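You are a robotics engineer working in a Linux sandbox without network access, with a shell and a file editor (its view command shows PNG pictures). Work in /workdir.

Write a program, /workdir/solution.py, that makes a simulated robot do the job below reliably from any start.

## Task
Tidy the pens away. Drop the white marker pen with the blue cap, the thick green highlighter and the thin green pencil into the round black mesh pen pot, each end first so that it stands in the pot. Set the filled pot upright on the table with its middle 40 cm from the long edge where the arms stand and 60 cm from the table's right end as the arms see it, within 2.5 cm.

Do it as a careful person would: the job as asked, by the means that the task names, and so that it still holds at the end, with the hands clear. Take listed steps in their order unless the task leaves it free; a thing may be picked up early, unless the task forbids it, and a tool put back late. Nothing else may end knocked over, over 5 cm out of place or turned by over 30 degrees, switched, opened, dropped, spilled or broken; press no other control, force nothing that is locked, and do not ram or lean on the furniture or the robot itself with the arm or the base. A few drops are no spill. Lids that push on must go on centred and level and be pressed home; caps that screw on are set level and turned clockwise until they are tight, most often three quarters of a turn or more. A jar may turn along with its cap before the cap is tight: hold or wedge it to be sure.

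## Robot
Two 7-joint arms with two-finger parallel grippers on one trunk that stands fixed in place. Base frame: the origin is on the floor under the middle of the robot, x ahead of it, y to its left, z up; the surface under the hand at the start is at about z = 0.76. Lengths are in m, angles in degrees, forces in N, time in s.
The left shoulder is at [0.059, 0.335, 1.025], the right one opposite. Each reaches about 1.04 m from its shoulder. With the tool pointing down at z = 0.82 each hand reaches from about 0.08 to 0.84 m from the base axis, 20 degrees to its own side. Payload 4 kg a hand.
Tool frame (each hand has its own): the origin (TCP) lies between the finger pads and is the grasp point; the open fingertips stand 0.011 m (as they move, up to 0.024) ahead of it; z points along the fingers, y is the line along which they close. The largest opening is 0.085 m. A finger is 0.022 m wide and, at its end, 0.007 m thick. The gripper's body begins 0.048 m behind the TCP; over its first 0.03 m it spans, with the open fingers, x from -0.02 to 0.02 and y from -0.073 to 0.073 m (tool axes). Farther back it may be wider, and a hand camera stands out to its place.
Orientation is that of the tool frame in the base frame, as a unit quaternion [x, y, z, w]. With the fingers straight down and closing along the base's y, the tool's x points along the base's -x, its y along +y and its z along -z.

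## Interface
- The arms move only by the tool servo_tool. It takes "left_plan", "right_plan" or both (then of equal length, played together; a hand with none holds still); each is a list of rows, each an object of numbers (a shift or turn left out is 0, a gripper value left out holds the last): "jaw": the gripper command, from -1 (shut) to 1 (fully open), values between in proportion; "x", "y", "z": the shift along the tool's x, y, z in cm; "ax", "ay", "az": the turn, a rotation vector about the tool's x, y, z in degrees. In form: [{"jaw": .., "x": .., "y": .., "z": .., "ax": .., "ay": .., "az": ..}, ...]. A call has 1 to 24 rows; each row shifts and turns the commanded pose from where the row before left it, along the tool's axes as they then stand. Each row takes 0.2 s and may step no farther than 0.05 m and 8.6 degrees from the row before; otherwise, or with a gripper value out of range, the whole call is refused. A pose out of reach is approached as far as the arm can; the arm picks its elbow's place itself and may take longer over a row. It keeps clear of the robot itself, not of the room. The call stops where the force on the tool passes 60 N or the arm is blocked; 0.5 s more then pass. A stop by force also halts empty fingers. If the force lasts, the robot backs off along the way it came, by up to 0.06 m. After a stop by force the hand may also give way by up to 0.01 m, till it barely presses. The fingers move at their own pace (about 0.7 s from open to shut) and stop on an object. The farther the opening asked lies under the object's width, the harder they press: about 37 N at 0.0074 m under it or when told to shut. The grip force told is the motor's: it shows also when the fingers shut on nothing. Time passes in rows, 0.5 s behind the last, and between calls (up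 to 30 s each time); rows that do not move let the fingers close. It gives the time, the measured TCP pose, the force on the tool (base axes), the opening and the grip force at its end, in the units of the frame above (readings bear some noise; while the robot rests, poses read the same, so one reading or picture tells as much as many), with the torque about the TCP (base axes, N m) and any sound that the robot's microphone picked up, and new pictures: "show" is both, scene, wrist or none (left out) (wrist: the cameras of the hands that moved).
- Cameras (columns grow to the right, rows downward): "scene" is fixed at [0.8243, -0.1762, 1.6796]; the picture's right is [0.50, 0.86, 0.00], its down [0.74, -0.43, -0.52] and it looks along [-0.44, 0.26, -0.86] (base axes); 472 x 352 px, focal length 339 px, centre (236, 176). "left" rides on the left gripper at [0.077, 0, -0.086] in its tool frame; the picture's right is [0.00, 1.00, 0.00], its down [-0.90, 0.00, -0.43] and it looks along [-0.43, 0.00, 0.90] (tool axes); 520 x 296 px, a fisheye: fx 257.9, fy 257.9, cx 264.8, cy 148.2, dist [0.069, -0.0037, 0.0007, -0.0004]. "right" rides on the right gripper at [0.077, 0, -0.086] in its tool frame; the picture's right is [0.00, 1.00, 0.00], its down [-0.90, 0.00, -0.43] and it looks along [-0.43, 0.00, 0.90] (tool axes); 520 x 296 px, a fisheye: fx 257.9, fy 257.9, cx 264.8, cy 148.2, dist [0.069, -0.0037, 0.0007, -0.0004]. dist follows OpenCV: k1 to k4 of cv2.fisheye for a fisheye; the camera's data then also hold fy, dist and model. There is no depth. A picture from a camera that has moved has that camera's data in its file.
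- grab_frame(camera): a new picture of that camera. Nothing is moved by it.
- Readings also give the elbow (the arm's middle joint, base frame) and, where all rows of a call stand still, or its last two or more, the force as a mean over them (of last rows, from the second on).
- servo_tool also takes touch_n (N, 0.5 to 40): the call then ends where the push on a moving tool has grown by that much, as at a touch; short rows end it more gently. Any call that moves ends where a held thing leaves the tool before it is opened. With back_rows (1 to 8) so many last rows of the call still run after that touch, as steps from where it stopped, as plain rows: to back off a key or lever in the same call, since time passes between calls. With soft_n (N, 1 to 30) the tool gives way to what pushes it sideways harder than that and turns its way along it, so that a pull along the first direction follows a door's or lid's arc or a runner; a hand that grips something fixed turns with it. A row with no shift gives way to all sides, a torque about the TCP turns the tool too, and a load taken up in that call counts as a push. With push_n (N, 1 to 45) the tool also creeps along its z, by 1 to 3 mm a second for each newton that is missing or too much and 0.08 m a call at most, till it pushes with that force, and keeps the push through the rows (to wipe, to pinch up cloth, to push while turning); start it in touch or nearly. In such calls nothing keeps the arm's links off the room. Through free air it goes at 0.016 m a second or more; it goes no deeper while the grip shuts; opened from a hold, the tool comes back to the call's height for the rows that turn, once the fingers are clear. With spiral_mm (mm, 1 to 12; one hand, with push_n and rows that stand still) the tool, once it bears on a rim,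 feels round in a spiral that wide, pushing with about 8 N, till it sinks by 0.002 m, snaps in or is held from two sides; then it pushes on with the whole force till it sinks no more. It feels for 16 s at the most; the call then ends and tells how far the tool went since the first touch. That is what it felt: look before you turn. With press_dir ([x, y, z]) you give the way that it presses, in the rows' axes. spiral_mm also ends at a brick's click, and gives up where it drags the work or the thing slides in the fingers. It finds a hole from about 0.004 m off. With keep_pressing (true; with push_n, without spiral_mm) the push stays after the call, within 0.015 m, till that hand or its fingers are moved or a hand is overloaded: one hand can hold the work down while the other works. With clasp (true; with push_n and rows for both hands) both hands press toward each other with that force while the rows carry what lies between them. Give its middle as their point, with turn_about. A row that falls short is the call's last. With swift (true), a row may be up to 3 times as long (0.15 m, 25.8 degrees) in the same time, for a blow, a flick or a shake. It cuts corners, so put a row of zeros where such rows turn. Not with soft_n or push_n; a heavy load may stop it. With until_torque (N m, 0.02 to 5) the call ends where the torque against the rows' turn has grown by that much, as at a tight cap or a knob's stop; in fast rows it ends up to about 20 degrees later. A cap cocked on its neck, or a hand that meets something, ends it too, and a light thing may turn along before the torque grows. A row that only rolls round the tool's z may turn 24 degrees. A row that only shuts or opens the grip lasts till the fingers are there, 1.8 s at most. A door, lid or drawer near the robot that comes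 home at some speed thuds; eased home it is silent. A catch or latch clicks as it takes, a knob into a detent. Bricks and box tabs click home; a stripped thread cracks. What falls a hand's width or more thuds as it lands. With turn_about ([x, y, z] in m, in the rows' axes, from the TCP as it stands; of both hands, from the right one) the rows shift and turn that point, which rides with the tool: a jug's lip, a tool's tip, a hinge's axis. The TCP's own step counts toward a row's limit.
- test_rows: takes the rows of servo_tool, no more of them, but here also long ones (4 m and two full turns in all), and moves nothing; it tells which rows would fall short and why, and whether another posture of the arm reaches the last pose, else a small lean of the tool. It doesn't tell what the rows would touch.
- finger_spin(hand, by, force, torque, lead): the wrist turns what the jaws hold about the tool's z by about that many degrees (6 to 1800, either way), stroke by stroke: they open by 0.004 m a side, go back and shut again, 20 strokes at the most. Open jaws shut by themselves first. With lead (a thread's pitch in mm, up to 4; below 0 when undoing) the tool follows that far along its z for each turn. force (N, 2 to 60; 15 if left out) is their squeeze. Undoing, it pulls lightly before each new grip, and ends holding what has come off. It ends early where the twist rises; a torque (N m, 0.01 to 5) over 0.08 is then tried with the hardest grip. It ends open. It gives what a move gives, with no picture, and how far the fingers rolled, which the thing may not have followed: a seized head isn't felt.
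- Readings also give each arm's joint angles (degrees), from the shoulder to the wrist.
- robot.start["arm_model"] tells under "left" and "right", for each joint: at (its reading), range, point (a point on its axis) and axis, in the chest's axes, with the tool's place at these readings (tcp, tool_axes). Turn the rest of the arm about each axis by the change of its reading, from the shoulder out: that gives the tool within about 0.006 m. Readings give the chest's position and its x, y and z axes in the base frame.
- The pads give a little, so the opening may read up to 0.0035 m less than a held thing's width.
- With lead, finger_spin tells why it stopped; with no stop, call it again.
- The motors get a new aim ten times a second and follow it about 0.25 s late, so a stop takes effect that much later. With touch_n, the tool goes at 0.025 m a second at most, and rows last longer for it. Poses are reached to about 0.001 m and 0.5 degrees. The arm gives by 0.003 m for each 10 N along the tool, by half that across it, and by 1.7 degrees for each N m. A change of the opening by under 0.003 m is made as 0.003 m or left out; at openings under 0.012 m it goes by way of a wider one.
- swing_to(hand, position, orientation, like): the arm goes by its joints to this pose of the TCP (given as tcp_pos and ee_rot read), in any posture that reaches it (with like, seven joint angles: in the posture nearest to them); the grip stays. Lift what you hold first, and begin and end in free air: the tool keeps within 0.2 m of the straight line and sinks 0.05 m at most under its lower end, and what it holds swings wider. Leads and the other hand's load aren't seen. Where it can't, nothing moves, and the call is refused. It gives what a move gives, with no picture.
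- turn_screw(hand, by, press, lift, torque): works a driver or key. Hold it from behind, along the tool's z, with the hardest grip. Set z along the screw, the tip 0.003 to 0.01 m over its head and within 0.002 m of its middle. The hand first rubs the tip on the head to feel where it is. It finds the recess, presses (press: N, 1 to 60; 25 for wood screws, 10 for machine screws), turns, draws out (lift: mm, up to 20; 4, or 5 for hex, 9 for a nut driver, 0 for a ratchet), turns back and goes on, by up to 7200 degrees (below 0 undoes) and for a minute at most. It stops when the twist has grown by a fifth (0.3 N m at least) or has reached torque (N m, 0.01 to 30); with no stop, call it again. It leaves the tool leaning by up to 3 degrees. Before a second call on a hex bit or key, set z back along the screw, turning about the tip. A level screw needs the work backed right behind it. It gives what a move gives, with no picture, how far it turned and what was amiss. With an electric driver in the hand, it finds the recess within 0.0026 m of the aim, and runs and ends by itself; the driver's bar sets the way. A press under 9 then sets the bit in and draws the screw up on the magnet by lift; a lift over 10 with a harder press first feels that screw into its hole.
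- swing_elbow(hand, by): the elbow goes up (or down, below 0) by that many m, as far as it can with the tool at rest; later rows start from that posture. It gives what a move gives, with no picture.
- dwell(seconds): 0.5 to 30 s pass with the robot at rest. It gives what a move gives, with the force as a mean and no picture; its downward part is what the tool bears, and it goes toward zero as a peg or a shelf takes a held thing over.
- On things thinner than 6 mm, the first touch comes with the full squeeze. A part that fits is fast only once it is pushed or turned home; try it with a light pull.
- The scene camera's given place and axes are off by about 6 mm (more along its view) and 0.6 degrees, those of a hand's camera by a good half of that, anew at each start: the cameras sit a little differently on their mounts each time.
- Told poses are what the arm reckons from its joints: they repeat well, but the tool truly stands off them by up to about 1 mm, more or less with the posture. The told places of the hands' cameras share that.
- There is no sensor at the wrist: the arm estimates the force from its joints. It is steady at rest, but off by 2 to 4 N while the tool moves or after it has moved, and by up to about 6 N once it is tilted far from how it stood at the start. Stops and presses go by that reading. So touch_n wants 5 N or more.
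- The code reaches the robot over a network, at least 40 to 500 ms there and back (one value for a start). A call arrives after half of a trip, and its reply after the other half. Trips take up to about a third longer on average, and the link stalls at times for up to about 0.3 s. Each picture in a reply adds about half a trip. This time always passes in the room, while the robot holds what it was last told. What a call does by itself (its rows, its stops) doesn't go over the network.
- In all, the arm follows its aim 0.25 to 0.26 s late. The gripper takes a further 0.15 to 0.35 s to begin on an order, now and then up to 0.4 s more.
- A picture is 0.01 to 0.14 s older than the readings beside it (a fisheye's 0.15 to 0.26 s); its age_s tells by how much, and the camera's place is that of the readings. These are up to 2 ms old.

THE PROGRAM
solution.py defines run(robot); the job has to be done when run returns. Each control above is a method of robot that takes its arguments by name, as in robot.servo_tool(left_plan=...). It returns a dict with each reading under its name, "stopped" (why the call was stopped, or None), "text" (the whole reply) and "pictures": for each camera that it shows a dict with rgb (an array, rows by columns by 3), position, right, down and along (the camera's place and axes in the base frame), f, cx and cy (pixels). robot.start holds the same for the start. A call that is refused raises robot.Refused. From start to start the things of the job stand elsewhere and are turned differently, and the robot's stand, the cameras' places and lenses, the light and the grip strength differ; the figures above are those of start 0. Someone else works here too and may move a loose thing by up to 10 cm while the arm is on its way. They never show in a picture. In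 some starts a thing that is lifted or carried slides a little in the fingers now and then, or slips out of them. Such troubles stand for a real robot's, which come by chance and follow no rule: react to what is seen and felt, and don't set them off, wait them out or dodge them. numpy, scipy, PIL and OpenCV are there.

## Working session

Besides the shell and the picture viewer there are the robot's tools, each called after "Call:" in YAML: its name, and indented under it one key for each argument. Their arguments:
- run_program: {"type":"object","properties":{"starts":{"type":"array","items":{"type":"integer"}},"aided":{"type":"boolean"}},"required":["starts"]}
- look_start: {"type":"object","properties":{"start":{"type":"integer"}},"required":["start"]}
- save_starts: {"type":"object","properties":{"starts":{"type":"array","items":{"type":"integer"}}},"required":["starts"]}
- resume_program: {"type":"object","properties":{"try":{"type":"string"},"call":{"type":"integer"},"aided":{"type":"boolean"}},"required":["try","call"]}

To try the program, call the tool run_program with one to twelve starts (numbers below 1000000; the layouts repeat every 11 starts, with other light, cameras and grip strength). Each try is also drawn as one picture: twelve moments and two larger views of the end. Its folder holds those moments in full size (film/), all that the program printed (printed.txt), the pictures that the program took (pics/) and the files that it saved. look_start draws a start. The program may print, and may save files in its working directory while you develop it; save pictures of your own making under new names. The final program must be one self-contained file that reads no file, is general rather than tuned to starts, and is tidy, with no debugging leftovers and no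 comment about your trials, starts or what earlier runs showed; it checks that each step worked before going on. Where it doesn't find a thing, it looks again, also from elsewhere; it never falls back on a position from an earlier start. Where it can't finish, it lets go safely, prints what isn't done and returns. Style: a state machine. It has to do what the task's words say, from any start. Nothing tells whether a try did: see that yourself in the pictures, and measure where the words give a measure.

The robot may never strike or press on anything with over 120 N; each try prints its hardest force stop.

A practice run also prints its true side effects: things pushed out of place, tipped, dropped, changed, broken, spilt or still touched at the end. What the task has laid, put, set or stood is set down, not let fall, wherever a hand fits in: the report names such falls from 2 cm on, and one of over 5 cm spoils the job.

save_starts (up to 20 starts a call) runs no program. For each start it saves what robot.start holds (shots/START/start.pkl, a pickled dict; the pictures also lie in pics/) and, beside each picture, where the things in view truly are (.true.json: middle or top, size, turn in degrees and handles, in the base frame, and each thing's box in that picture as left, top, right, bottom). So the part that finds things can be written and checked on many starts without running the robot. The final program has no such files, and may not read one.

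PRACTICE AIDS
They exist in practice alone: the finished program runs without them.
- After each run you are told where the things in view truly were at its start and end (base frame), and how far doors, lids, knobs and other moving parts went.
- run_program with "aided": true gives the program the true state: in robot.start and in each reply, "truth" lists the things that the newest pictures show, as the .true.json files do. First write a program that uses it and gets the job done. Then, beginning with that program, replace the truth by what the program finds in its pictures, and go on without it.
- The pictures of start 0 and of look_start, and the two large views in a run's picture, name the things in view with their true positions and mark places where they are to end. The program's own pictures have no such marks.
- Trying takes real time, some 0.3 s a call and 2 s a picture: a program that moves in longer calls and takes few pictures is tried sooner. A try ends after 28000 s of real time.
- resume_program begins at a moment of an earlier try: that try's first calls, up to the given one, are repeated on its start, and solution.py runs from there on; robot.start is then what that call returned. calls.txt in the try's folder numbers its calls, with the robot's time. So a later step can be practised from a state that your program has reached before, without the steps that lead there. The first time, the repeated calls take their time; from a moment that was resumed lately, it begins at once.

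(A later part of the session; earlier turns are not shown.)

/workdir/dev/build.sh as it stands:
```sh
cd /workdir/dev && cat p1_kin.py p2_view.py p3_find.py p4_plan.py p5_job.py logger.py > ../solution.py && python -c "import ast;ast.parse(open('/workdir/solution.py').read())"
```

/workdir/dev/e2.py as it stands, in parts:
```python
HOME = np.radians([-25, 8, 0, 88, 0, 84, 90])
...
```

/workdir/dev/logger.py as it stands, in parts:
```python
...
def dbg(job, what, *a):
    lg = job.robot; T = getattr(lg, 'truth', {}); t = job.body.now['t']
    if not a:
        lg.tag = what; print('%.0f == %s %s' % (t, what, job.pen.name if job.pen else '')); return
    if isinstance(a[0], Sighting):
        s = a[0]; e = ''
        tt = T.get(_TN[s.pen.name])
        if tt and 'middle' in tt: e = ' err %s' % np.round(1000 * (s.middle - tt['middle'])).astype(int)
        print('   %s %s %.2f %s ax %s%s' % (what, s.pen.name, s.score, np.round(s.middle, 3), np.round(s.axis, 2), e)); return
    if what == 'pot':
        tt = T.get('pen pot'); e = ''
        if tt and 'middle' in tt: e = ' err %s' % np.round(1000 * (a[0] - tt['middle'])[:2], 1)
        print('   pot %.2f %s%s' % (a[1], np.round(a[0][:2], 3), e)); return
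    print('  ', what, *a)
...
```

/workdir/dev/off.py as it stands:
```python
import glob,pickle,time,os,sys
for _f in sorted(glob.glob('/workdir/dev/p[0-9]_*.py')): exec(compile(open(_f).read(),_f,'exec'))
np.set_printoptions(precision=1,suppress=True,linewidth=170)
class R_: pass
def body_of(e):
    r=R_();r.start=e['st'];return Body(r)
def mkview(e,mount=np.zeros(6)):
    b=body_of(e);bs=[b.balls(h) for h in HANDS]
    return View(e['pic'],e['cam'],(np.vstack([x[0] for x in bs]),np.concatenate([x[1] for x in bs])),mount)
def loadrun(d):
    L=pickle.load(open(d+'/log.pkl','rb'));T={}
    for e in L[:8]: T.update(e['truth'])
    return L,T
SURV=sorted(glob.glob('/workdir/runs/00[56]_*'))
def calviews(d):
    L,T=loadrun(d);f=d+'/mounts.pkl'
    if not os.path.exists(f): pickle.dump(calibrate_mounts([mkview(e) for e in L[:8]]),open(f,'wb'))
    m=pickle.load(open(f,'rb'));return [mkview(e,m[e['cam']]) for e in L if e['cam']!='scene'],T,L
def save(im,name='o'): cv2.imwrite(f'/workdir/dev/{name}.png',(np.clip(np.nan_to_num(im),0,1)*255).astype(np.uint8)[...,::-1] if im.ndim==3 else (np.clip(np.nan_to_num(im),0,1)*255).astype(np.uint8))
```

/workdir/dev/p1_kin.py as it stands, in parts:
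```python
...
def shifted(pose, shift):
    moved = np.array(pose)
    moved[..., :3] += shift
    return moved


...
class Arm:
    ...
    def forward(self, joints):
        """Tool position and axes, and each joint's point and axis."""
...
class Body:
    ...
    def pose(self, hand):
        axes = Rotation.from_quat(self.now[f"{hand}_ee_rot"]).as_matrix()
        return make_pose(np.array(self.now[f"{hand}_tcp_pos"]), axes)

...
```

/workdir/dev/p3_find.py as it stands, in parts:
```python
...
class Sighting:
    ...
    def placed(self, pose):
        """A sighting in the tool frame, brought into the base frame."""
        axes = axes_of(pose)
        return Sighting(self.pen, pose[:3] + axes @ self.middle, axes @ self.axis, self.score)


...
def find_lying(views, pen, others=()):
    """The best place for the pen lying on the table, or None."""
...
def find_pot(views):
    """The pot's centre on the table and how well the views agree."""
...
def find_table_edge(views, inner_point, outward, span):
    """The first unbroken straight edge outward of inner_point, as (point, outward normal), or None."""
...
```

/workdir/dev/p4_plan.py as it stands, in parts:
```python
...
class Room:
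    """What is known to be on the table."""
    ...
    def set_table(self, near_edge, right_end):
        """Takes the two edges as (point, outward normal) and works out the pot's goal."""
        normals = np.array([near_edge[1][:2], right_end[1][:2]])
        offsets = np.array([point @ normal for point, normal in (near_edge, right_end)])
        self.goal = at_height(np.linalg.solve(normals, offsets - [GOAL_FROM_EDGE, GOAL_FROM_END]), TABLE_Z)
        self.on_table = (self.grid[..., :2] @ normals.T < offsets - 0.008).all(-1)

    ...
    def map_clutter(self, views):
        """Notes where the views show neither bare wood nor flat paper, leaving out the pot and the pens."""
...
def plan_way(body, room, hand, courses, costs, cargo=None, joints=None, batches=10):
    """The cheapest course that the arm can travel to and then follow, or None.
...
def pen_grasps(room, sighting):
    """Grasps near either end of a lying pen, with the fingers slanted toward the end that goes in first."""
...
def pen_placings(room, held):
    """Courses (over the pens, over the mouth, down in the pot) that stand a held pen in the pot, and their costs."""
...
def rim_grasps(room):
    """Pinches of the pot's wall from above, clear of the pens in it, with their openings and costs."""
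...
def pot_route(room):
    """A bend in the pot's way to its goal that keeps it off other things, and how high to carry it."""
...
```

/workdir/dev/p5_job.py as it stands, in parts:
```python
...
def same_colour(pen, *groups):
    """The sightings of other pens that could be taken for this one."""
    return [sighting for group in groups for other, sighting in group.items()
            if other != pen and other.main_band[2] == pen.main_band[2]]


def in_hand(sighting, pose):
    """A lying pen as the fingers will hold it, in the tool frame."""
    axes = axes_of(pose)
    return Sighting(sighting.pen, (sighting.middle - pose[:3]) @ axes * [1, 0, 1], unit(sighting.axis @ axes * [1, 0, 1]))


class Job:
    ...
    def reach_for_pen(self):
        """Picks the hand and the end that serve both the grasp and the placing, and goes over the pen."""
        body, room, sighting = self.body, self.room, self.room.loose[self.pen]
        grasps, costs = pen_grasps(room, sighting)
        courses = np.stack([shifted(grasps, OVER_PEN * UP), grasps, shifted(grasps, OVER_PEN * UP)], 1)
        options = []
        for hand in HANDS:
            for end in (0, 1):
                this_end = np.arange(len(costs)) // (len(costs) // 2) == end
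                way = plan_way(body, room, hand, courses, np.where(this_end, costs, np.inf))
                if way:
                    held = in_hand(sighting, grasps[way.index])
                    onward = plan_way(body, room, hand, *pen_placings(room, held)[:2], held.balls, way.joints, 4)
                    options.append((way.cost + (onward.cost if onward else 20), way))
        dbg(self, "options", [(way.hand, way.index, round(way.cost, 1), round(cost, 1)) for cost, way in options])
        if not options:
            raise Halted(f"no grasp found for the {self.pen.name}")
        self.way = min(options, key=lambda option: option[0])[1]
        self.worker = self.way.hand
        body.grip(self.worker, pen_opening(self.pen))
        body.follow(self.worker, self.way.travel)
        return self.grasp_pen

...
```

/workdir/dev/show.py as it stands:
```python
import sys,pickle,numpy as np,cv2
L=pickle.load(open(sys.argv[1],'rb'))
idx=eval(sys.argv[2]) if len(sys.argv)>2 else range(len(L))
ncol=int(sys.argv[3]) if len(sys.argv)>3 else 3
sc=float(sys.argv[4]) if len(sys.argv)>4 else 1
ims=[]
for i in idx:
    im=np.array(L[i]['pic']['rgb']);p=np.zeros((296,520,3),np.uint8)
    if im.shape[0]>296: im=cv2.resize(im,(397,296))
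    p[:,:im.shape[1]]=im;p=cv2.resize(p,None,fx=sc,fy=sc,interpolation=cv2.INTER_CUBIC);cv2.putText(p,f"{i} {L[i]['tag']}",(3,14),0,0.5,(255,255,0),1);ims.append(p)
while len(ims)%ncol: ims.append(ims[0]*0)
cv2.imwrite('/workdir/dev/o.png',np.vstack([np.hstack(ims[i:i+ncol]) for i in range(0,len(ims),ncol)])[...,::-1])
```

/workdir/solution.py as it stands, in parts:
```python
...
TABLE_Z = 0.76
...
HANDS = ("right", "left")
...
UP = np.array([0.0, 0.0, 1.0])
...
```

```bash
cd /workdir/dev && sed -i "s/'middle' in tt/'centre' in tt/g; s/tt\['middle'\]/tt['centre']/g" logger.py && cat > t1.py <<'EOF'
exec(open('off.py').read())
def setq(b,h,q):
    p,R=b.arms[h].forward(q)[:2]
    b.now[f'{h}_joint angles']=np.degrees(q);b.now[f'{h}_tcp_pos']=p;b.now[f'{h}_ee_rot']=Rotation.from_matrix(R).as_quat()
for d in SURV[int(sys.argv[1]):int(sys.argv[2])]:
    views,T,L=calviews(d);views=views[:8]
    b=body_of(L[0]);room=Room()
    for h in HANDS:setq(b,h,HOME)
    room.set_table(find_table_edge(views, np.array([0.42, -0.15, TABLE_Z]), np.pi, 0.9),find_table_edge(views, np.array([0.50, -0.50, TABLE_Z]), -np.pi / 2, 0.4))
    room.pot=find_pot(views)[0]
    for pen in PENS: room.loose[pen]=find_lying(views,pen,same_colour(pen,room.loose))
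    room.map_clutter(views)
    print(d[-10:],'pot',np.round(100*room.pot[:2]),'goal',np.round(100*room.goal[:2]))
    for pen in PENS:
        t0=time.time();s=room.loose[pen]
        grasps,costs=pen_grasps(room,s)
        courses = np.stack([shifted(grasps, OVER_PEN * UP), grasps, shifted(grasps, OVER_PEN * UP)], 1)
        out=[];best=None
        for hand in HANDS:
            for end in (0,1):
                this_end = np.arange(len(costs)) // (len(costs) // 2) == end
                way=plan_way(b,room,hand,courses,np.where(this_end, costs, np.inf))
                if way:
                    held=in_hand(s,grasps[way.index]);pl=pen_placings(room,held)
                    on=plan_way(b,room,hand,*pl[:2],held.balls,way.joints,4)
                    out.append('%s%d %.1f(%.1f)+%s'%(hand[0],way.index,way.cost,costs[way.index],'%.1f(%.1f g%.0f)'%(on.cost,pl[1][on.index],1000*pl[2][on.index]) if on else None))
                    if on and (best is None or way.cost+on.cost<best[0]): best=(way.cost+on.cost,held.placed(on.course[-1]))
        print('  ',pen.name,'%.1fs'%(time.time()-t0),' | '.join(out))
        room.loose.pop(pen)
        if best: room.potted[pen]=best[1]
    t0=time.time()
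    grasps, openings, costs = rim_grasps(room)
    bend, lift = pot_route(room)
    shifts = [OVER_POT * UP, 0 * UP, lift * UP, bend - room.pot + lift * UP, room.goal - room.pot + lift * UP, room.goal - room.pot + OVER_POT * UP]
    courses = np.stack([shifted(grasps, shift) for shift in shifts], 1)
    ways = [plan_way(b, room, hand, courses, costs) for hand in HANDS]
    print('   pot %.1fs'%(time.time()-t0),[w and round(w.cost,1) for w in ways],np.round(100*bend[:2]),lift)
print([b.pose(h)*100 for h in HANDS])
EOF
nproc; for i in 0 3 6 9; do OMP_NUM_THREADS=1 python t1.py $i $((i+3)) > /tmp/t1_$i.txt 2>&1 & done; wait; cat /tmp/t1_{0,3,6,9}.txt
```

```text
2
05_start14 pot [ 43. -30.] goal [ 62. -10.]
   marker 2.5s r4 2.6(0.4)+2.3(1.5 g7) | r10 0.4(0.1)+1.7(1.1 g7) | l6 1.6(0.7)+3.2(2.7 g7) | l14 1.1(0.7)+3.1(2.7 g7)
   highlighter 1.2s r7 3.8(1.3)+None | r14 0.9(0.7)+4.9(4.4 g6) | l8 1.5(0.1)+2.0(1.5 g7)
   pencil 2.4s r8 1.0(0.1)+3.0(2.5 g7) | l0 1.9(0.1)+3.9(1.9 g7) | l8 1.6(0.1)+1.9(1.4 g7)
   pot 0.7s [np.float64(6.3), np.float64(7.8)] [ 52. -20.] 0.012
005_start3 pot [ 43. -30.] goal [ 62. -10.]
   marker 2.2s r4 2.5(0.4)+2.3(1.5 g7) | r10 0.4(0.1)+1.7(1.1 g7) | l6 1.6(0.7)+3.2(2.7 g7) | l14 1.1(0.7)+3.1(2.7 g7)
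   highlighter 1.3s r7 4.0(1.3)+None | r14 0.9(0.7)+4.9(4.4 g6) | l8 1.5(0.1)+2.0(1.5 g7)
   pencil 2.5s r8 1.0(0.1)+2.9(1.5 g7) | l0 1.9(0.1)+4.0(2.0 g10) | l8 1.6(0.1)+1.9(1.4 g7)
   pot 0.6s [np.float64(6.2), np.float64(7.8)] [ 52. -20.] 0.012
006_start0 pot [34.  6.] goal [62. -5.]
   marker 1.9s r4 1.5(0.5)+2.0(1.5 g7) | r10 0.8(0.1)+1.6(1.1 g7) | l0 0.3(0.1)+1.5(1.0 g7) | l14 4.4(0.9)+3.5(2.7 g7)
   highlighter 1.1s r0 1.0(0.1)+2.0(1.6 g7) | r14 1.9(0.7)+3.9(3.2 g6) | l4 0.8(0.4)+4.1(2.6 g8)
   pencil 1.0s r6 1.6(0.7)+3.9(3.3 g8) | r10 0.4(0.1)+1.9(1.5 g7) | l2 0.7(0.1)+2.2(1.6 g7) | l10 0.7(0.1)+2.0(1.6 g7)
   pot 0.3s [np.float64(5.4), np.float64(6.3)] [48.  0.] 0.012
[array([  39.7,  -48.6,  109.9,   -0. ,   -0. , -200.7]), array([ 39.7,  48.6, 109.9,   0. ,   0. , 200.7])]
006_start1 pot [ 42. -16.] goal [ 62. -10.]
   marker 2.2s r6 1.9(0.7)+3.2(2.7 g7) | r10 1.0(0.1)+1.7(1.1 g7) | l6 1.8(0.7)+3.2(2.7 g7) | l14 1.9(0.7)+3.1(2.7 g7)
   highlighter 1.0s r4 1.5(0.4)+3.3(2.6 g7) | l2 0.3(0.1)+2.9(2.1 g6)
   pencil 1.5s r2 0.4(0.1)+2.2(1.5 g7) | l2 0.6(0.1)+2.2(1.5 g9) | l10 0.3(0.1)+2.3(1.5 g9)
   pot 0.7s [np.float64(6.1), np.float64(7.4)] [ 52. -13.] 0.012
06_start10 pot [38. -8.] goal [ 62. -10.]
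   marker 2.0s r6 1.2(0.7)+3.2(2.7 g7) | r14 3.0(0.7)+3.4(2.7 g7) | l4 2.3(0.4)+1.9(1.5 g7) | l8 0.9(0.1)+1.6(1.0 g7)
   highlighter 0.5s r10 0.3(0.1)+2.1(1.7 g7)
   pencil 1.9s r0 0.8(0.1)+1.7(1.4 g7) | r14 1.4(0.7)+4.0(3.3 g10) | l6 1.0(0.7)+4.0(3.5 g7) | l14 1.4(0.7)+4.2(3.5 g7)
   pot 0.7s [np.float64(5.6), np.float64(7.7)] [50. -9.] 0.012
006_start2 pot [64. -9.] goal [ 67. -15.]
   marker 1.7s r2 0.8(0.1)+1.6(1.1 g7) | r15 4.6(1.3)+4.4(3.6 g7) | l2 0.4(0.1)+1.6(1.1 g7) | l12 1.0(0.4)+2.0(1.5 g7)
   highlighter 0.6s r8 1.5(0.9)+2.2(1.5 g7)
   pencil 2.3s r6 2.3(0.7)+3.7(3.3 g6) | r8 0.7(0.1)+1.7(1.3 g10) | l0 2.0(0.1)+2.2(1.3 g12) | l10 0.9(0.1)+1.8(1.4 g12)
   pot 0.6s [np.float64(5.7), np.float64(5.4)] [ 65. -12.] 0.012
[array([  39.7,  -48.6,  109.9,    0. ,    0. , -200.7]), array([ 39.7,  48.6, 109.9,   0. ,   0. , 200.7])]
006_start4 pot [ 53. -17.] goal [ 62. -10.]
   marker 1.2s r6 1.9(0.7)+3.2(2.7 g7) | r14 3.6(0.7)+3.4(2.7 g7) | l6 1.9(0.7)+3.0(2.7 g7) | l14 1.5(0.7)+3.2(2.7 g7)
   highlighter 1.6s r8 0.6(0.1)+1.9(1.5 g8) | l2 0.3(0.1)+2.1(1.7 g9) | l10 0.6(0.1)+2.0(1.7 g9)
   pencil 1.6s r6 1.0(0.7)+4.2(3.8 g7) | r12 1.0(0.4)+3.1(2.7 g7) | l0 0.3(0.1)+1.9(1.5 g10)
   pot 0.7s [np.float64(6.9), np.float64(7.2)] [ 57. -13.] 0.012
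006_start5 pot [70. -4.] goal [ 67. -15.]
   marker 2.1s r0 0.9(0.1)+1.5(1.0 g7) | r14 1.6(0.7)+3.2(2.7 g7) | l0 1.0(0.1)+1.6(1.0 g7) | l14 1.0(0.7)+3.1(2.7 g7)
   highlighter 1.1s r10 0.6(0.1)+2.0(1.8 g7) | l10 1.0(0.1)+2.0(1.7 g7)
   pencil 2.2s r6 1.6(0.7)+3.7(3.4 g8) | r8 1.1(0.1)+2.0(1.5 g8) | l0 0.3(0.1)+2.2(1.7 g7) | l14 3.0(0.7)+3.8(3.4 g10)
   pot 0.8s [np.float64(7.0), np.float64(7.3)] [ 69. -10.] 0.012
006_start6 pot [ 51. -17.] goal [ 67. -10.]
   marker 2.4s r6 1.2(0.7)+3.2(2.7 g7) | r8 0.6(0.1)+1.5(1.0 g7) | l2 1.7(0.1)+1.9(1.1 g7) | l10 0.7(0.1)+1.6(1.2 g7)
   highlighter 1.2s r2 0.7(0.2)+2.2(1.8 g7) | l6 1.3(1.0)+4.7(4.1 g7)
   pencil 1.2s r10 0.9(0.1)+2.4(1.7 g8) | l2 0.3(0.1)+2.2(1.5 g7) | l14 2.2(0.7)+3.8(3.5 g7)
   pot 0.4s [np.float64(6.0), np.float64(7.1)] [ 59. -13.] 0.012
[array([  39.7,  -48.5,  109.9,   -0. ,    0. , -200.7]), array([ 39.7,  48.6, 109.9,  -0. ,   0. , 200.7])]
006_start7 pot [44. -5.] goal [ 62. -15.]
   marker 2.4s r0 0.8(0.1)+1.6(1.0 g7) | r14 1.3(0.7)+3.2(2.7 g7) | l6 1.5(0.7)+3.2(2.7 g7) | l14 1.7(0.7)+3.1(2.7 g7)
   highlighter 0.8s r4 0.8(0.4)+2.9(2.5 g7) | r15 3.1(2.7)+None | l15 3.1(2.7)+None
   pencil 1.7s r2 0.9(0.1)+2.5(1.7 g7) | r10 0.4(0.1)+2.3(1.7 g7) | l7 4.9(1.3)+None | l8 0.4(0.1)+1.8(1.4 g7)
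   pot 0.7s [np.float64(6.3), np.float64(6.7)] [ 53. -10.] 0.012
006_start8 pot [ 46. -14.] goal [ 67. -15.]
   marker 2.2s r4 1.6(0.4)+2.1(1.5 g7) | r14 1.7(0.7)+3.1(2.7 g7) | l0 2.0(0.1)+1.9(1.0 g7) | l10 1.1(0.1)+1.6(1.1 g7)
   highlighter 1.7s r2 0.4(0.1)+2.1(1.7 g7) | r14 2.7(0.7)+4.2(3.2 g6) | l4 1.0(0.4)+2.8(2.2 g7) | l10 0.3(0.1)+2.3(1.7 g7)
   pencil 1.2s r6 1.3(0.7)+3.8(3.3 g8) | r15 3.1(2.3)+None | l6 1.4(0.7)+3.9(3.1 g7) | l15 2.8(2.3)+None
   pot 0.7s [np.float64(6.4), np.float64(7.0)] [ 57. -15.] 0.012
006_start9 pot [38. -4.] goal [67. -5.]
   marker 1.2s r2 0.7(0.1)+1.6(1.1 g7) | r15 3.8(1.3)+4.3(3.6 g7) | l6 1.2(0.7)+3.1(2.7 g7) | l14 1.7(0.7)+3.2(2.7 g7)
   highlighter 1.0s r2 0.4(0.1)+2.8(2.0 g8) | l10 1.3(0.1)+2.1(1.7 g7)
   pencil 1.8s r12 1.1(0.4)+3.6(2.4 g8) | l0 0.3(0.1)+2.1(1.4 g8) | l14 2.6(0.7)+5.7(3.2 g7)
   pot 0.5s [np.float64(5.4), np.float64(6.5)] [52. -5.] 0.012
[array([  39.7,  -48.5,  109.9,   -0. ,   -0. , -200.7]), array([ 39.7,  48.6, 109.9,   0. ,   0. , 200.7])]
```

```bash
bash /workdir/dev/build.sh
```

```text
(no output)
```

Call:
run_program:
  starts: [0]
  aided: true

```text
start 0: the program ran to its end; ended at 88 s after 39 calls; force stops 0; side effects: marker is still touched; picture: runs/007_start0/film.png
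truly, at the start (base frame, m): marker pen middle [0.321, 0.157, 0.769], turned 9.0 degrees; pen pot middle [0.344, 0.057, 0.809], turned 129.0 degrees; highlighter middle [0.632, -0.117, 0.768], turned 167.0 degrees; pencil middle [0.475, 0.121, 0.764], turned 105.0 degrees; craft table top [0.645, 0.25, 0.76], turned -90.0 degrees; white card with a blue corner middle [0.589, 0.226, 0.761], its own corners [[0.52, 0.281, 0.76], [0.519, 0.173, 0.76], [0.659, 0.172, 0.76], [0.659, 0.28, 0.76]], 100% lying open; blue ink pad middle [0.595, 0.358, 0.768], turned -59.0 degrees; blending tool for blue ink middle [0.603, 0.144, 0.773], turned -84.0 degrees; blue foam pad middle [0.642, 0.149, 0.779], turned -84.0 degrees; blue ink pad lid middle [0.684, 0.401, 0.767], turned -64.0 degrees; eraser middle [0.32, -0.26, 0.766], turned -90.0 degrees; teal ink pad lid middle [0.8, 0.21, 0.772], turned -87.0 degrees; teal ink pad middle [0.8, 0.21, 0.768], turned -87.0 degrees
truly, at the end (base frame, m): marker pen middle [0.374, 0.073, 0.961], turned 39.0 degrees; pen pot middle [0.344, 0.057, 0.809], turned 129.0 degrees; highlighter middle [0.632, -0.117, 0.768], turned 167.0 degrees; pencil middle [0.475, 0.121, 0.764], turned 105.0 degrees; craft table top [0.645, 0.25, 0.76], turned -90.0 degrees; blending tool for blue ink middle [0.603, 0.144, 0.773], turned -84.0 degrees; ink roller middle [0.567, -0.22, 0.767], turned -90.0 degrees; blue foam pad middle [0.642, 0.149, 0.779], turned -84.0 degrees; white card with a blue corner middle [0.589, 0.226, 0.761], its own corners [[0.52, 0.281, 0.76], [0.519, 0.173, 0.76], [0.659, 0.172, 0.76], [0.659, 0.28, 0.76]], 100% lying open; eraser middle [0.32, -0.26, 0.766], turned -90.0 degrees; rubber roller middle [0.635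, -0.22, 0.776], turned to 1.8 degrees (shut 0.0, open 360.0); craft heat tool middle [0.596, -0.335, 0.785], turned -90.0 degrees; heat tool switch middle [0.655, -0.336, 0.815], turned to -12.0 degrees (shut -12.0, open 12.0); blue ink pad middle [0.595, 0.358, 0.768], turned -59.0 degrees
truly, parts that move: embosser lever turns from 0 (shut) to 33 (open) degrees: -0 at the start, -0 to -0 on the way, -0 at the end; embosser die slides from 0 (shut) to 8 (open) mm: -0 at the start, -0 to -0 on the way, -0 at the end; heat tool switch turns from -12 (shut) to 12 (open) degrees: -12 at the start, -12 to -12 on the way, -12 at the end; rubber roller turns from 0 (shut) to 360 (open) degrees: 1.8 at the start, 1.8 to 1.8 on the way, 1.8 at the end
0 == survey 
   pot 0.67 [0.344 0.057] err [-0.  0.]
   lying marker 0.89 [0.32  0.158 0.769] ax [0.99 0.16 0.  ] err [-1  1  0]
   lying highlighter 0.91 [ 0.633 -0.118  0.768] ax [-0.97  0.23  0.  ] err [ 1 -1  0]
   lying pencil 0.81 [0.475 0.121 0.764] ax [-0.26  0.97  0.  ] err [0 0 0]
52 == choose_step 
52 == reach_for_pen marker
   options [('right', np.int64(4), np.float64(1.5), np.float64(3.5)), ('right', np.int64(10), np.float64(0.8), np.float64(2.5)), ('left', np.int64(0), np.float64(0.3), np.float64(1.9)), ('left', np.int64(14), np.float64(4.5), np.float64(8.0))]
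65 == grasp_pen marker
   lying marker 0.96 [0.319 0.159 0.769] ax [0.99 0.14 0.  ] err [-2  2  0]
   lying marker 0.94 [0.319 0.158 0.769] ax [0.99 0.11 0.  ] err [-2  1  0]
   down [0.3 0.9 0. ]
   grip 0.0205 [-0.6, 0.8, -1.3]
75 == carry_pen marker
80 == aim_pen marker
   held marker 0.35 [0.374 0.074 0.958] ax [0.11 0.09 0.99] err [ 0  1 -3]
aim_pen: the marker is not seen in the fingers
87 == recover marker
```

```bash
cd /workdir/dev && python show.py ../runs/007_start0/log.pkl "range(8,12)" 2 1.5
```

```text
(no output)
```

View /workdir/dev/o.png

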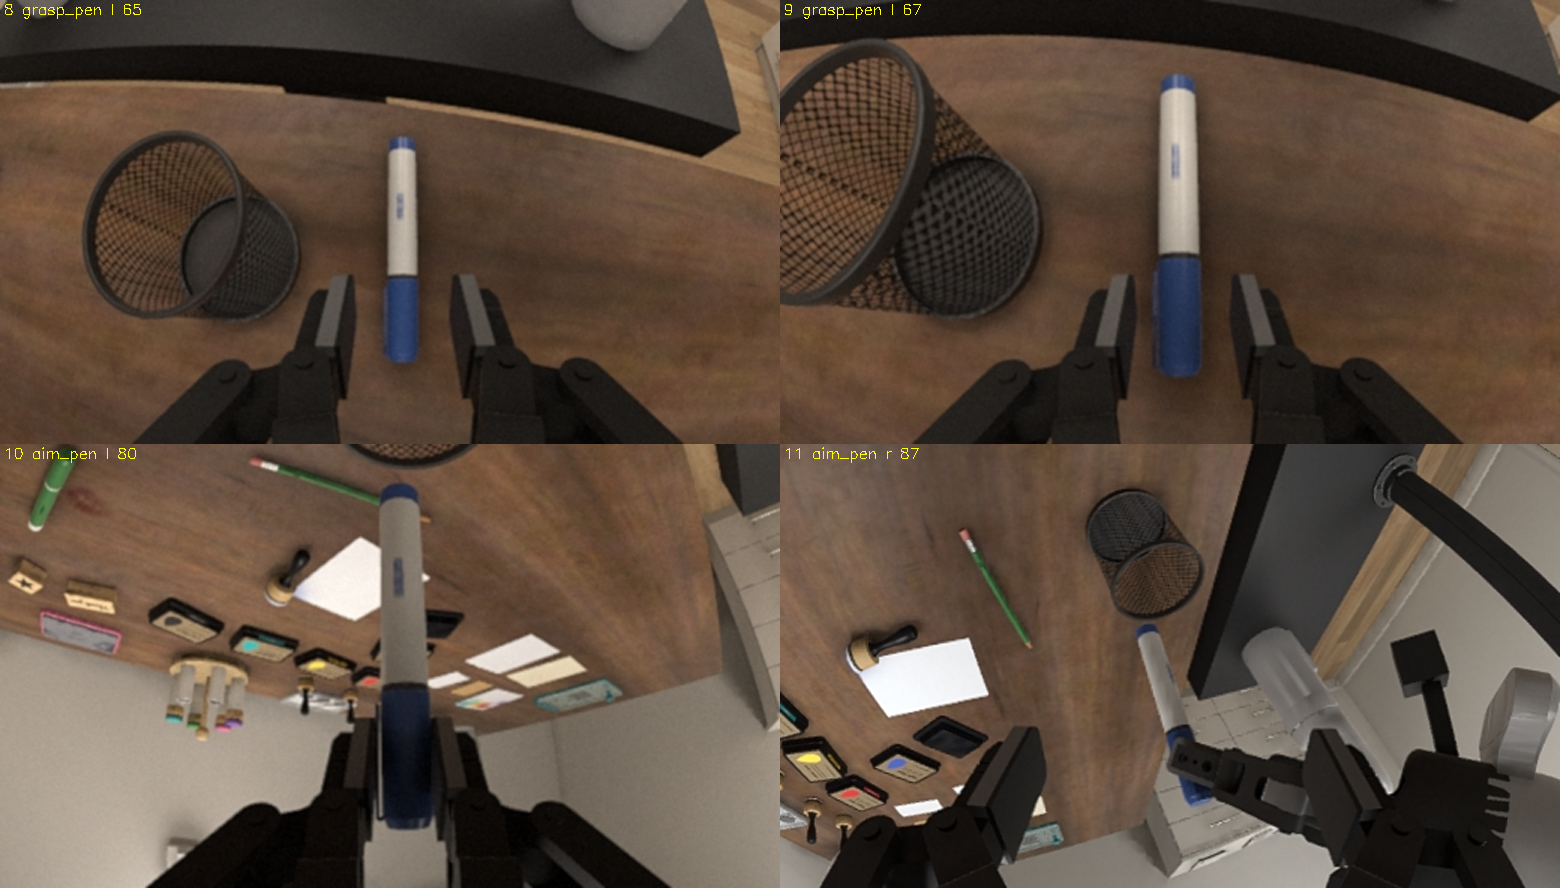

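```bash
cd /workdir/dev && sed -i 's/^POT_SEEN, LYING_SEEN, STANDING_SEEN, HELD_SEEN = .*/POT_SEEN, LYING_SEEN, STANDING_SEEN, HELD_SEEN = 0.30, 0.55, 0.1, 0.1/; s/\[(way.hand, way.index, round(way.cost, 1), round(cost, 1)) for cost, way in options\]/" ".join("%s%d:%.1f" % (way.hand[0], way.index, cost) for cost, way in options)/' p5_job.py && bash build.sh
```

```text
(no output)
```

Call:
run_program:
  starts: [0]
  aided: true

```text
start 0: the program ran to its end; ended at 303 s after 133 calls; force stops 0; side effects: none; picture: runs/008_start0/film.png
truly, at the start (base frame, m): marker pen middle [0.321, 0.157, 0.769], turned 9.0 degrees; pen pot middle [0.344, 0.057, 0.809], turned 129.0 degrees; highlighter middle [0.632, -0.117, 0.768], turned 167.0 degrees; pencil middle [0.475, 0.121, 0.764], turned 105.0 degrees; craft table top [0.645, 0.25, 0.76], turned -90.0 degrees; white card with a blue corner middle [0.589, 0.226, 0.761], its own corners [[0.52, 0.281, 0.76], [0.519, 0.173, 0.76], [0.659, 0.172, 0.76], [0.659, 0.28, 0.76]], 100% lying open; blue ink pad middle [0.595, 0.358, 0.768], turned -59.0 degrees; blending tool for blue ink middle [0.603, 0.144, 0.773], turned -84.0 degrees; blue foam pad middle [0.642, 0.149, 0.779], turned -84.0 degrees; blue ink pad lid middle [0.684, 0.401, 0.767], turned -64.0 degrees; eraser middle [0.32, -0.26, 0.766], turned -90.0 degrees; teal ink pad lid middle [0.8, 0.21, 0.772], turned -87.0 degrees; teal ink pad middle [0.8, 0.21, 0.768], turned -87.0 degrees
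truly, at the end (base frame, m): marker pen middle [0.626, -0.035, 0.832], turned 63.0 degrees; pen pot middle [0.613, -0.053, 0.809], turned 120.0 degrees; highlighter middle [0.603, -0.072, 0.825], turned 103.0 degrees; pencil middle [0.628, -0.061, 0.835], turned 173.0 degrees; craft table top [0.645, 0.25, 0.76], turned -90.0 degrees; embosser lever middle [0.567, -0.54, 0.875], turned to -0.0 degrees (shut 0.0, open 33.0); embosser die middle [0.61, -0.54, 0.783], slid to -0.0 (shut 0.0, open 0.008); seal embosser middle [0.587, -0.54, 0.803], turned -90.0 degrees; blank white card middle [0.575, 0.575, 0.761], its own corners [[0.503, 0.625, 0.76], [0.508, 0.517, 0.76], [0.648, 0.525, 0.76], [0.642, 0.632, 0.76]], 100% lying open; blue ink pad middle [0.595, 0.358, 0.768], turned -59.0 degrees; craft heat tool middle [0.596, -0.335, 0.785], turned -90.0 degrees; eraser middle [0.32, -0.26, 0.766], turned -90.0 degrees; heat tool switch middle [0.655, -0.336, 0.815], turned to -12.0 degrees (shut -12.0, open 12.0); cream card middle [0.57, 0.715, 0.761], its own corners [[0.502, 0.771, 0.76], [0.498, 0.663, 0.76], [0.638, 0.658, 0.76], [0.642, 0.766, 0.76]], 100% lying open; blue ink pad lid middle [0.684, 0.401, 0.767], turned -64.0 degrees
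truly, parts that move: embosser lever turns from 0 (shut) to 33 (open) degrees: -0 at the start, -0 to -0 on the way, -0 at the end; embosser die slides from 0 (shut) to 8 (open) mm: -0 at the start, -0 to -0 on the way, -0 at the end; heat tool switch turns from -12 (shut) to 12 (open) degrees: -12 at the start, -12 to -12 on the way, -12 at the end; rubber roller turns from 0 (shut) to 360 (open) degrees: 1.8 at the start, 1.8 to 1.8 on the way, 1.8 at the end; mister trigger turns from 0 (shut) to 22 (open) degrees: -0 at the start, -0 to -0 on the way, -0 at the end
.344 0.057] err [ 0.2 -0.3]
   standing marker 0.51 [0.354 0.074 0.837] ax [-0.05 -0.06  1.  ] err [3 5 5]
105 == choose_step marker
120 == reach_for_pen highlighter
   options r0:2.9 r14:6.6 l4:5.1
128 == grasp_pen highlighter
   lying highlighter 0.95 [ 0.633 -0.119  0.768] ax [-0.98  0.22  0.  ] err [ 1 -2  0]
   lying highlighter 0.95 [ 0.634 -0.12   0.768] ax [-0.98  0.22  0.  ] err [ 2 -3  0]
   down [ 0.6 -0.5  0. ]
   grip 0.0167 [-0.5, -1.5, 1.3]
137 == carry_pen highlighter
142 == aim_pen highlighter
   held highlighter 0.77 [0.348 0.04  0.996] ax [ 0.02 -0.04  1.  ] err [ 0 -2 -7]
   pot 0.72 [0.344 0.056] err [-0.4 -1.1]
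148 == insert_pen highlighter
   inserted False [ 0.6 -0.7 -0.4]
160 == inspect_pot highlighter
   pot 0.65 [0.344 0.057] err [-0.3 -0.2]
   standing marker 0.54 [0.352 0.07  0.84 ] ax [ 0.04 -0.02  1.  ] err [1 1 9]
   standing highlighter 0.67 [0.341 0.036 0.836] ax [ 0.03 -0.01 -1.  ] err [ 1 -2 11]
166 == choose_step highlighter
185 == reach_for_pen pencil
   options r6:6.4 r10:2.4 l2:4.5 l10:4.4
192 == grasp_pen pencil
   lying pencil 0.86 [0.475 0.122 0.764] ax [-0.26  0.97  0.  ] err [0 1 0]
   lying pencil 0.91 [0.476 0.121 0.764] ax [-0.26  0.97  0.  ] err [1 0 0]
   down [-0.3  0.2 -0.5]
   grip 0.0076 [1.6, -0.4, 0.7]
202 == carry_pen pencil
209 == aim_pen pencil
   held pencil 0.57 [0.39  0.045 1.028] ax [-0.11  0.03 -0.99] err [ 2 -1  0]
   pot 0.64 [0.345 0.056] err [ 1.2 -0.7]
216 == insert_pen pencil
   inserted False [1.1 0.7 0.4]
228 == inspect_pot pencil
   pot 0.62 [0.345 0.057] err [1.1 0. ]
   standing marker 0.48 [0.353 0.071 0.836] ax [-0.03  0.01  1.  ] err [2 2 5]
   standing highlighter 0.67 [0.34  0.039 0.826] ax [-0.02 -0.03 -1.  ] err [0 1 1]
   standing pencil 0.33 [0.374 0.044 0.85 ] ax [ 0.14 -0.02  0.99] err [ 0 -2  1]
233 == choose_step pencil
251 == reach_for_pot 
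   rim left 3.73 4.49 [0.48228343 0.00347207 0.76      ] 0.012
257 == grasp_pot 
   pot 0.57 [0.345 0.056] err [ 0.7 -0.7]
   pot 0.59 [0.346 0.058] err [1.5 0.7]
   grip 0.0073 [0.4, -0.5, 1.3]
264 == carry_pot 
   set 0.3 [-1.1, 0.2, 3.9]
281 == inspect_pot 
   pot 0.58 [ 0.614 -0.054] err [ 1.3 -0.7]
   standing marker 0.44 [ 0.631 -0.031  0.837] ax [0.   0.09 1.  ] err [5 4 5]
   standing highlighter 0.61 [ 0.603 -0.072  0.834] ax [-0.02 -0.08 -1.  ] err [0 0 9]
   standing pencil 0.34 [ 0.628 -0.06   0.836] ax [ 0.55 -0.12  0.82] err [0 1 1]
289 == choose_step 
Done: the three pens stand in the pot, and the pot is on its spot.
```

View /workdir/runs/008_start0/film.png

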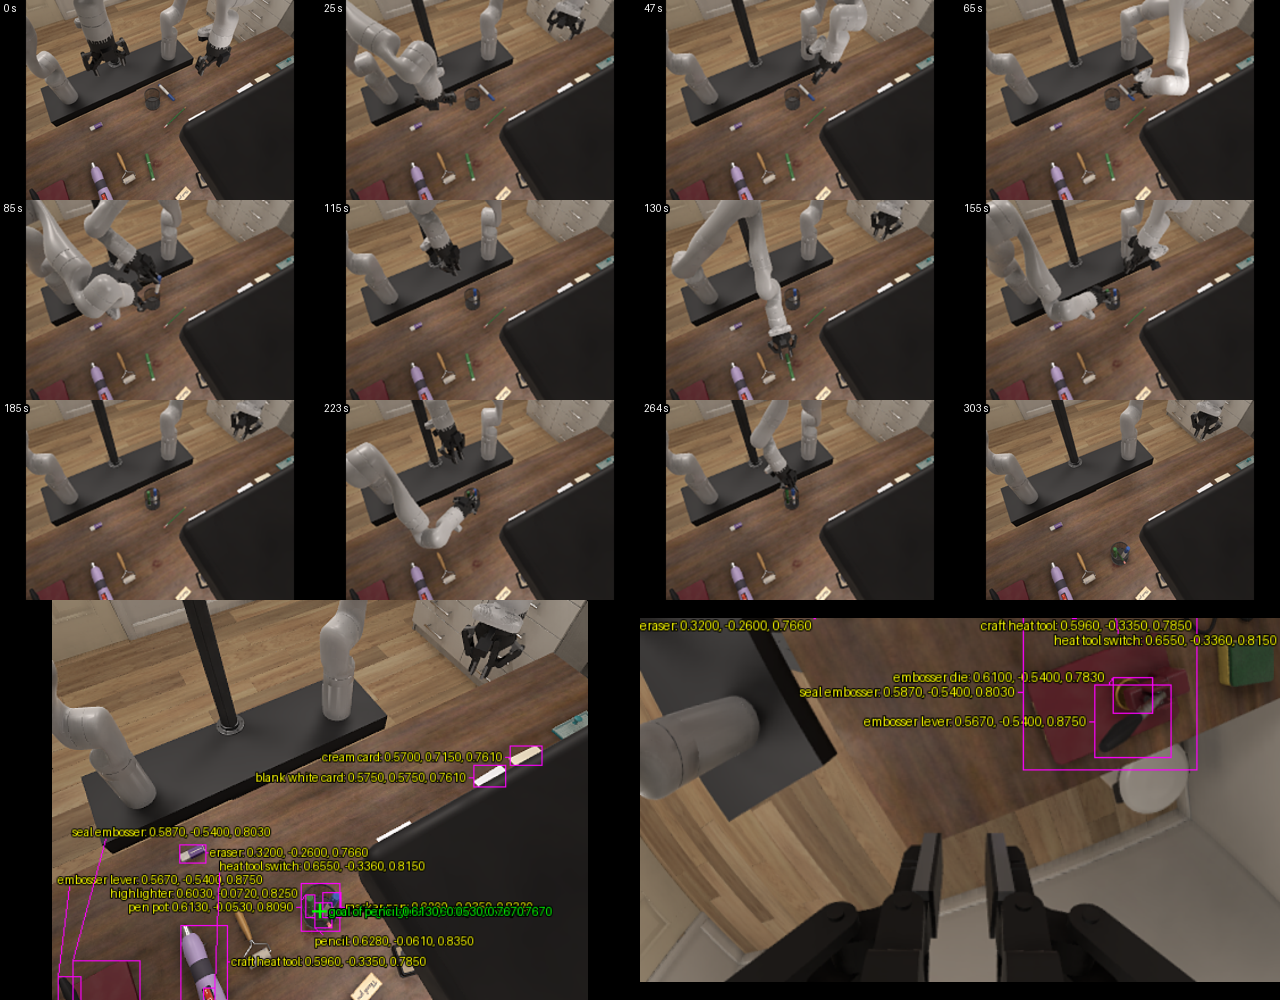

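```bash
cd /workdir/dev && python show.py ../runs/008_start0/log.pkl "[12,13,14,15,18,19,22,23,26,27,29,30,31,32,33,34,35,36]" 3 1
```

```text
(no output)
```

View /workdir/dev/o.png

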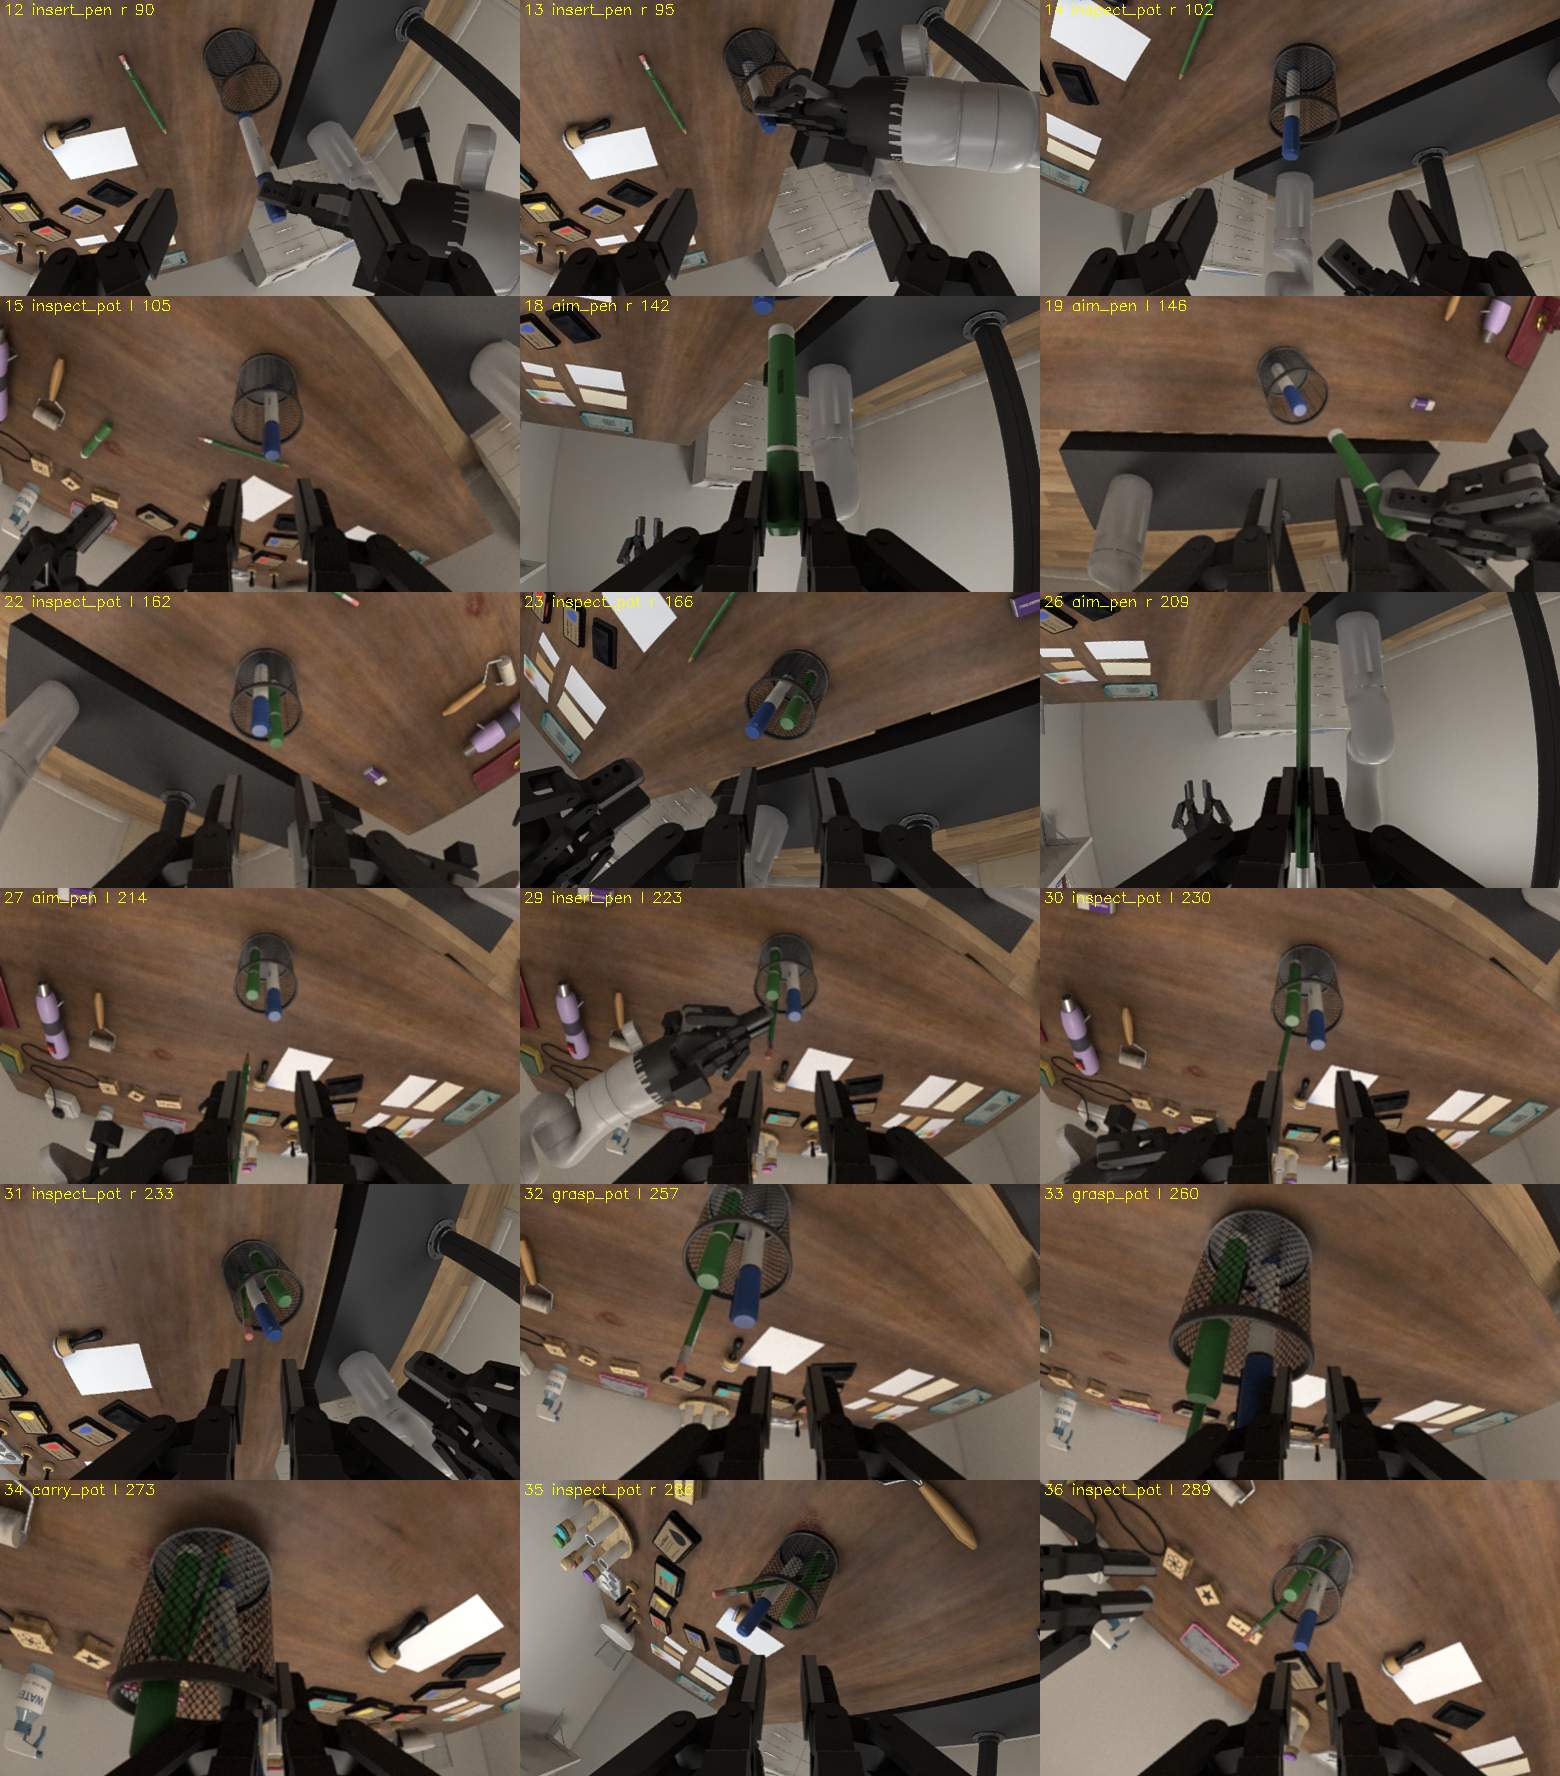

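```bash
cd /workdir/dev && cat > t2.py <<'EOF'
exec(open('off.py').read())
views,T,L=calviews('../runs/008_start0')
ims=[]
for i in (10,11,26,27,30,31,35,36):
    v=views[i];raw=np.array(L[i]['pic']['rgb'])/255
    p=np.nan_to_num(v.maps['paint'],nan=0.15)
    a=np.hstack([raw[:220,150:370],p[:220,150:370]]);ims.append(cv2.resize(a,None,fx=1.8,fy=1.8,interpolation=cv2.INTER_NEAREST))
save(np.vstack([np.hstack(ims[i:i+2]) for i in range(0,8,2)]))
np.set_printoptions(precision=2)
for i,(x,y) in ((10,(268,120)),(10,(270,180)),(11,(254,155)),(14,(252,115)),(14,(252,140)),(15,(270,120)),(26,(262,100)),(26,(262,150)),(27,(246,180)),(30,(244,160)),(30,(275,105)),(35,(203,114)),(35,(235,110)),(30,(400,100)),(26,(400,150)),(26,(290,5))):
    print(i,(x,y),np.exp(views[i].maps['tone'][y,x])*(WOOD+.02)-.02,views[i].maps['paint'][y,x])
EOF
python t2.py
```

```text
10 (268, 120) [0.37 0.35 0.33] [0.01 0.1  0.  ]
10 (270, 180) [0.08 0.1  0.16] [0.  0.  0.7]
11 (254, 155) [0.43 0.41 0.39] [0.24 0.06 0.  ]
14 (252, 115) [0.23 0.22 0.23] [0. 0. 0.]
14 (252, 140) [0.13 0.18 0.3 ] [0. 0. 1.]
15 (270, 120) [0.46 0.44 0.43] [0.36 0.02 0.  ]
26 (262, 100) [0.12 0.2  0.1 ] [0. 1. 0.]
26 (262, 150) [0.12 0.19 0.12] [0.   0.88 0.  ]
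27 (246, 180) [0.11 0.2  0.1 ] [0. 1. 0.]
30 (244, 160) [0.12 0.23 0.12] [0. 1. 0.]
30 (275, 105) [0.47 0.47 0.45] [0.46 0.04 0.  ]
35 (203, 114) [0.4  0.26 0.24] [0. 0. 0.]
35 (235, 110) [0.28 0.27 0.2 ] [0.   0.06 0.  ]
30 (400, 100) [0.39 0.29 0.23] [0. 0. 0.]
26 (400, 150) [0.59 0.58 0.57] [0.88 0.02 0.  ]
26 (290, 5) [0.07 0.06 0.06] [0. 0. 0.]
```

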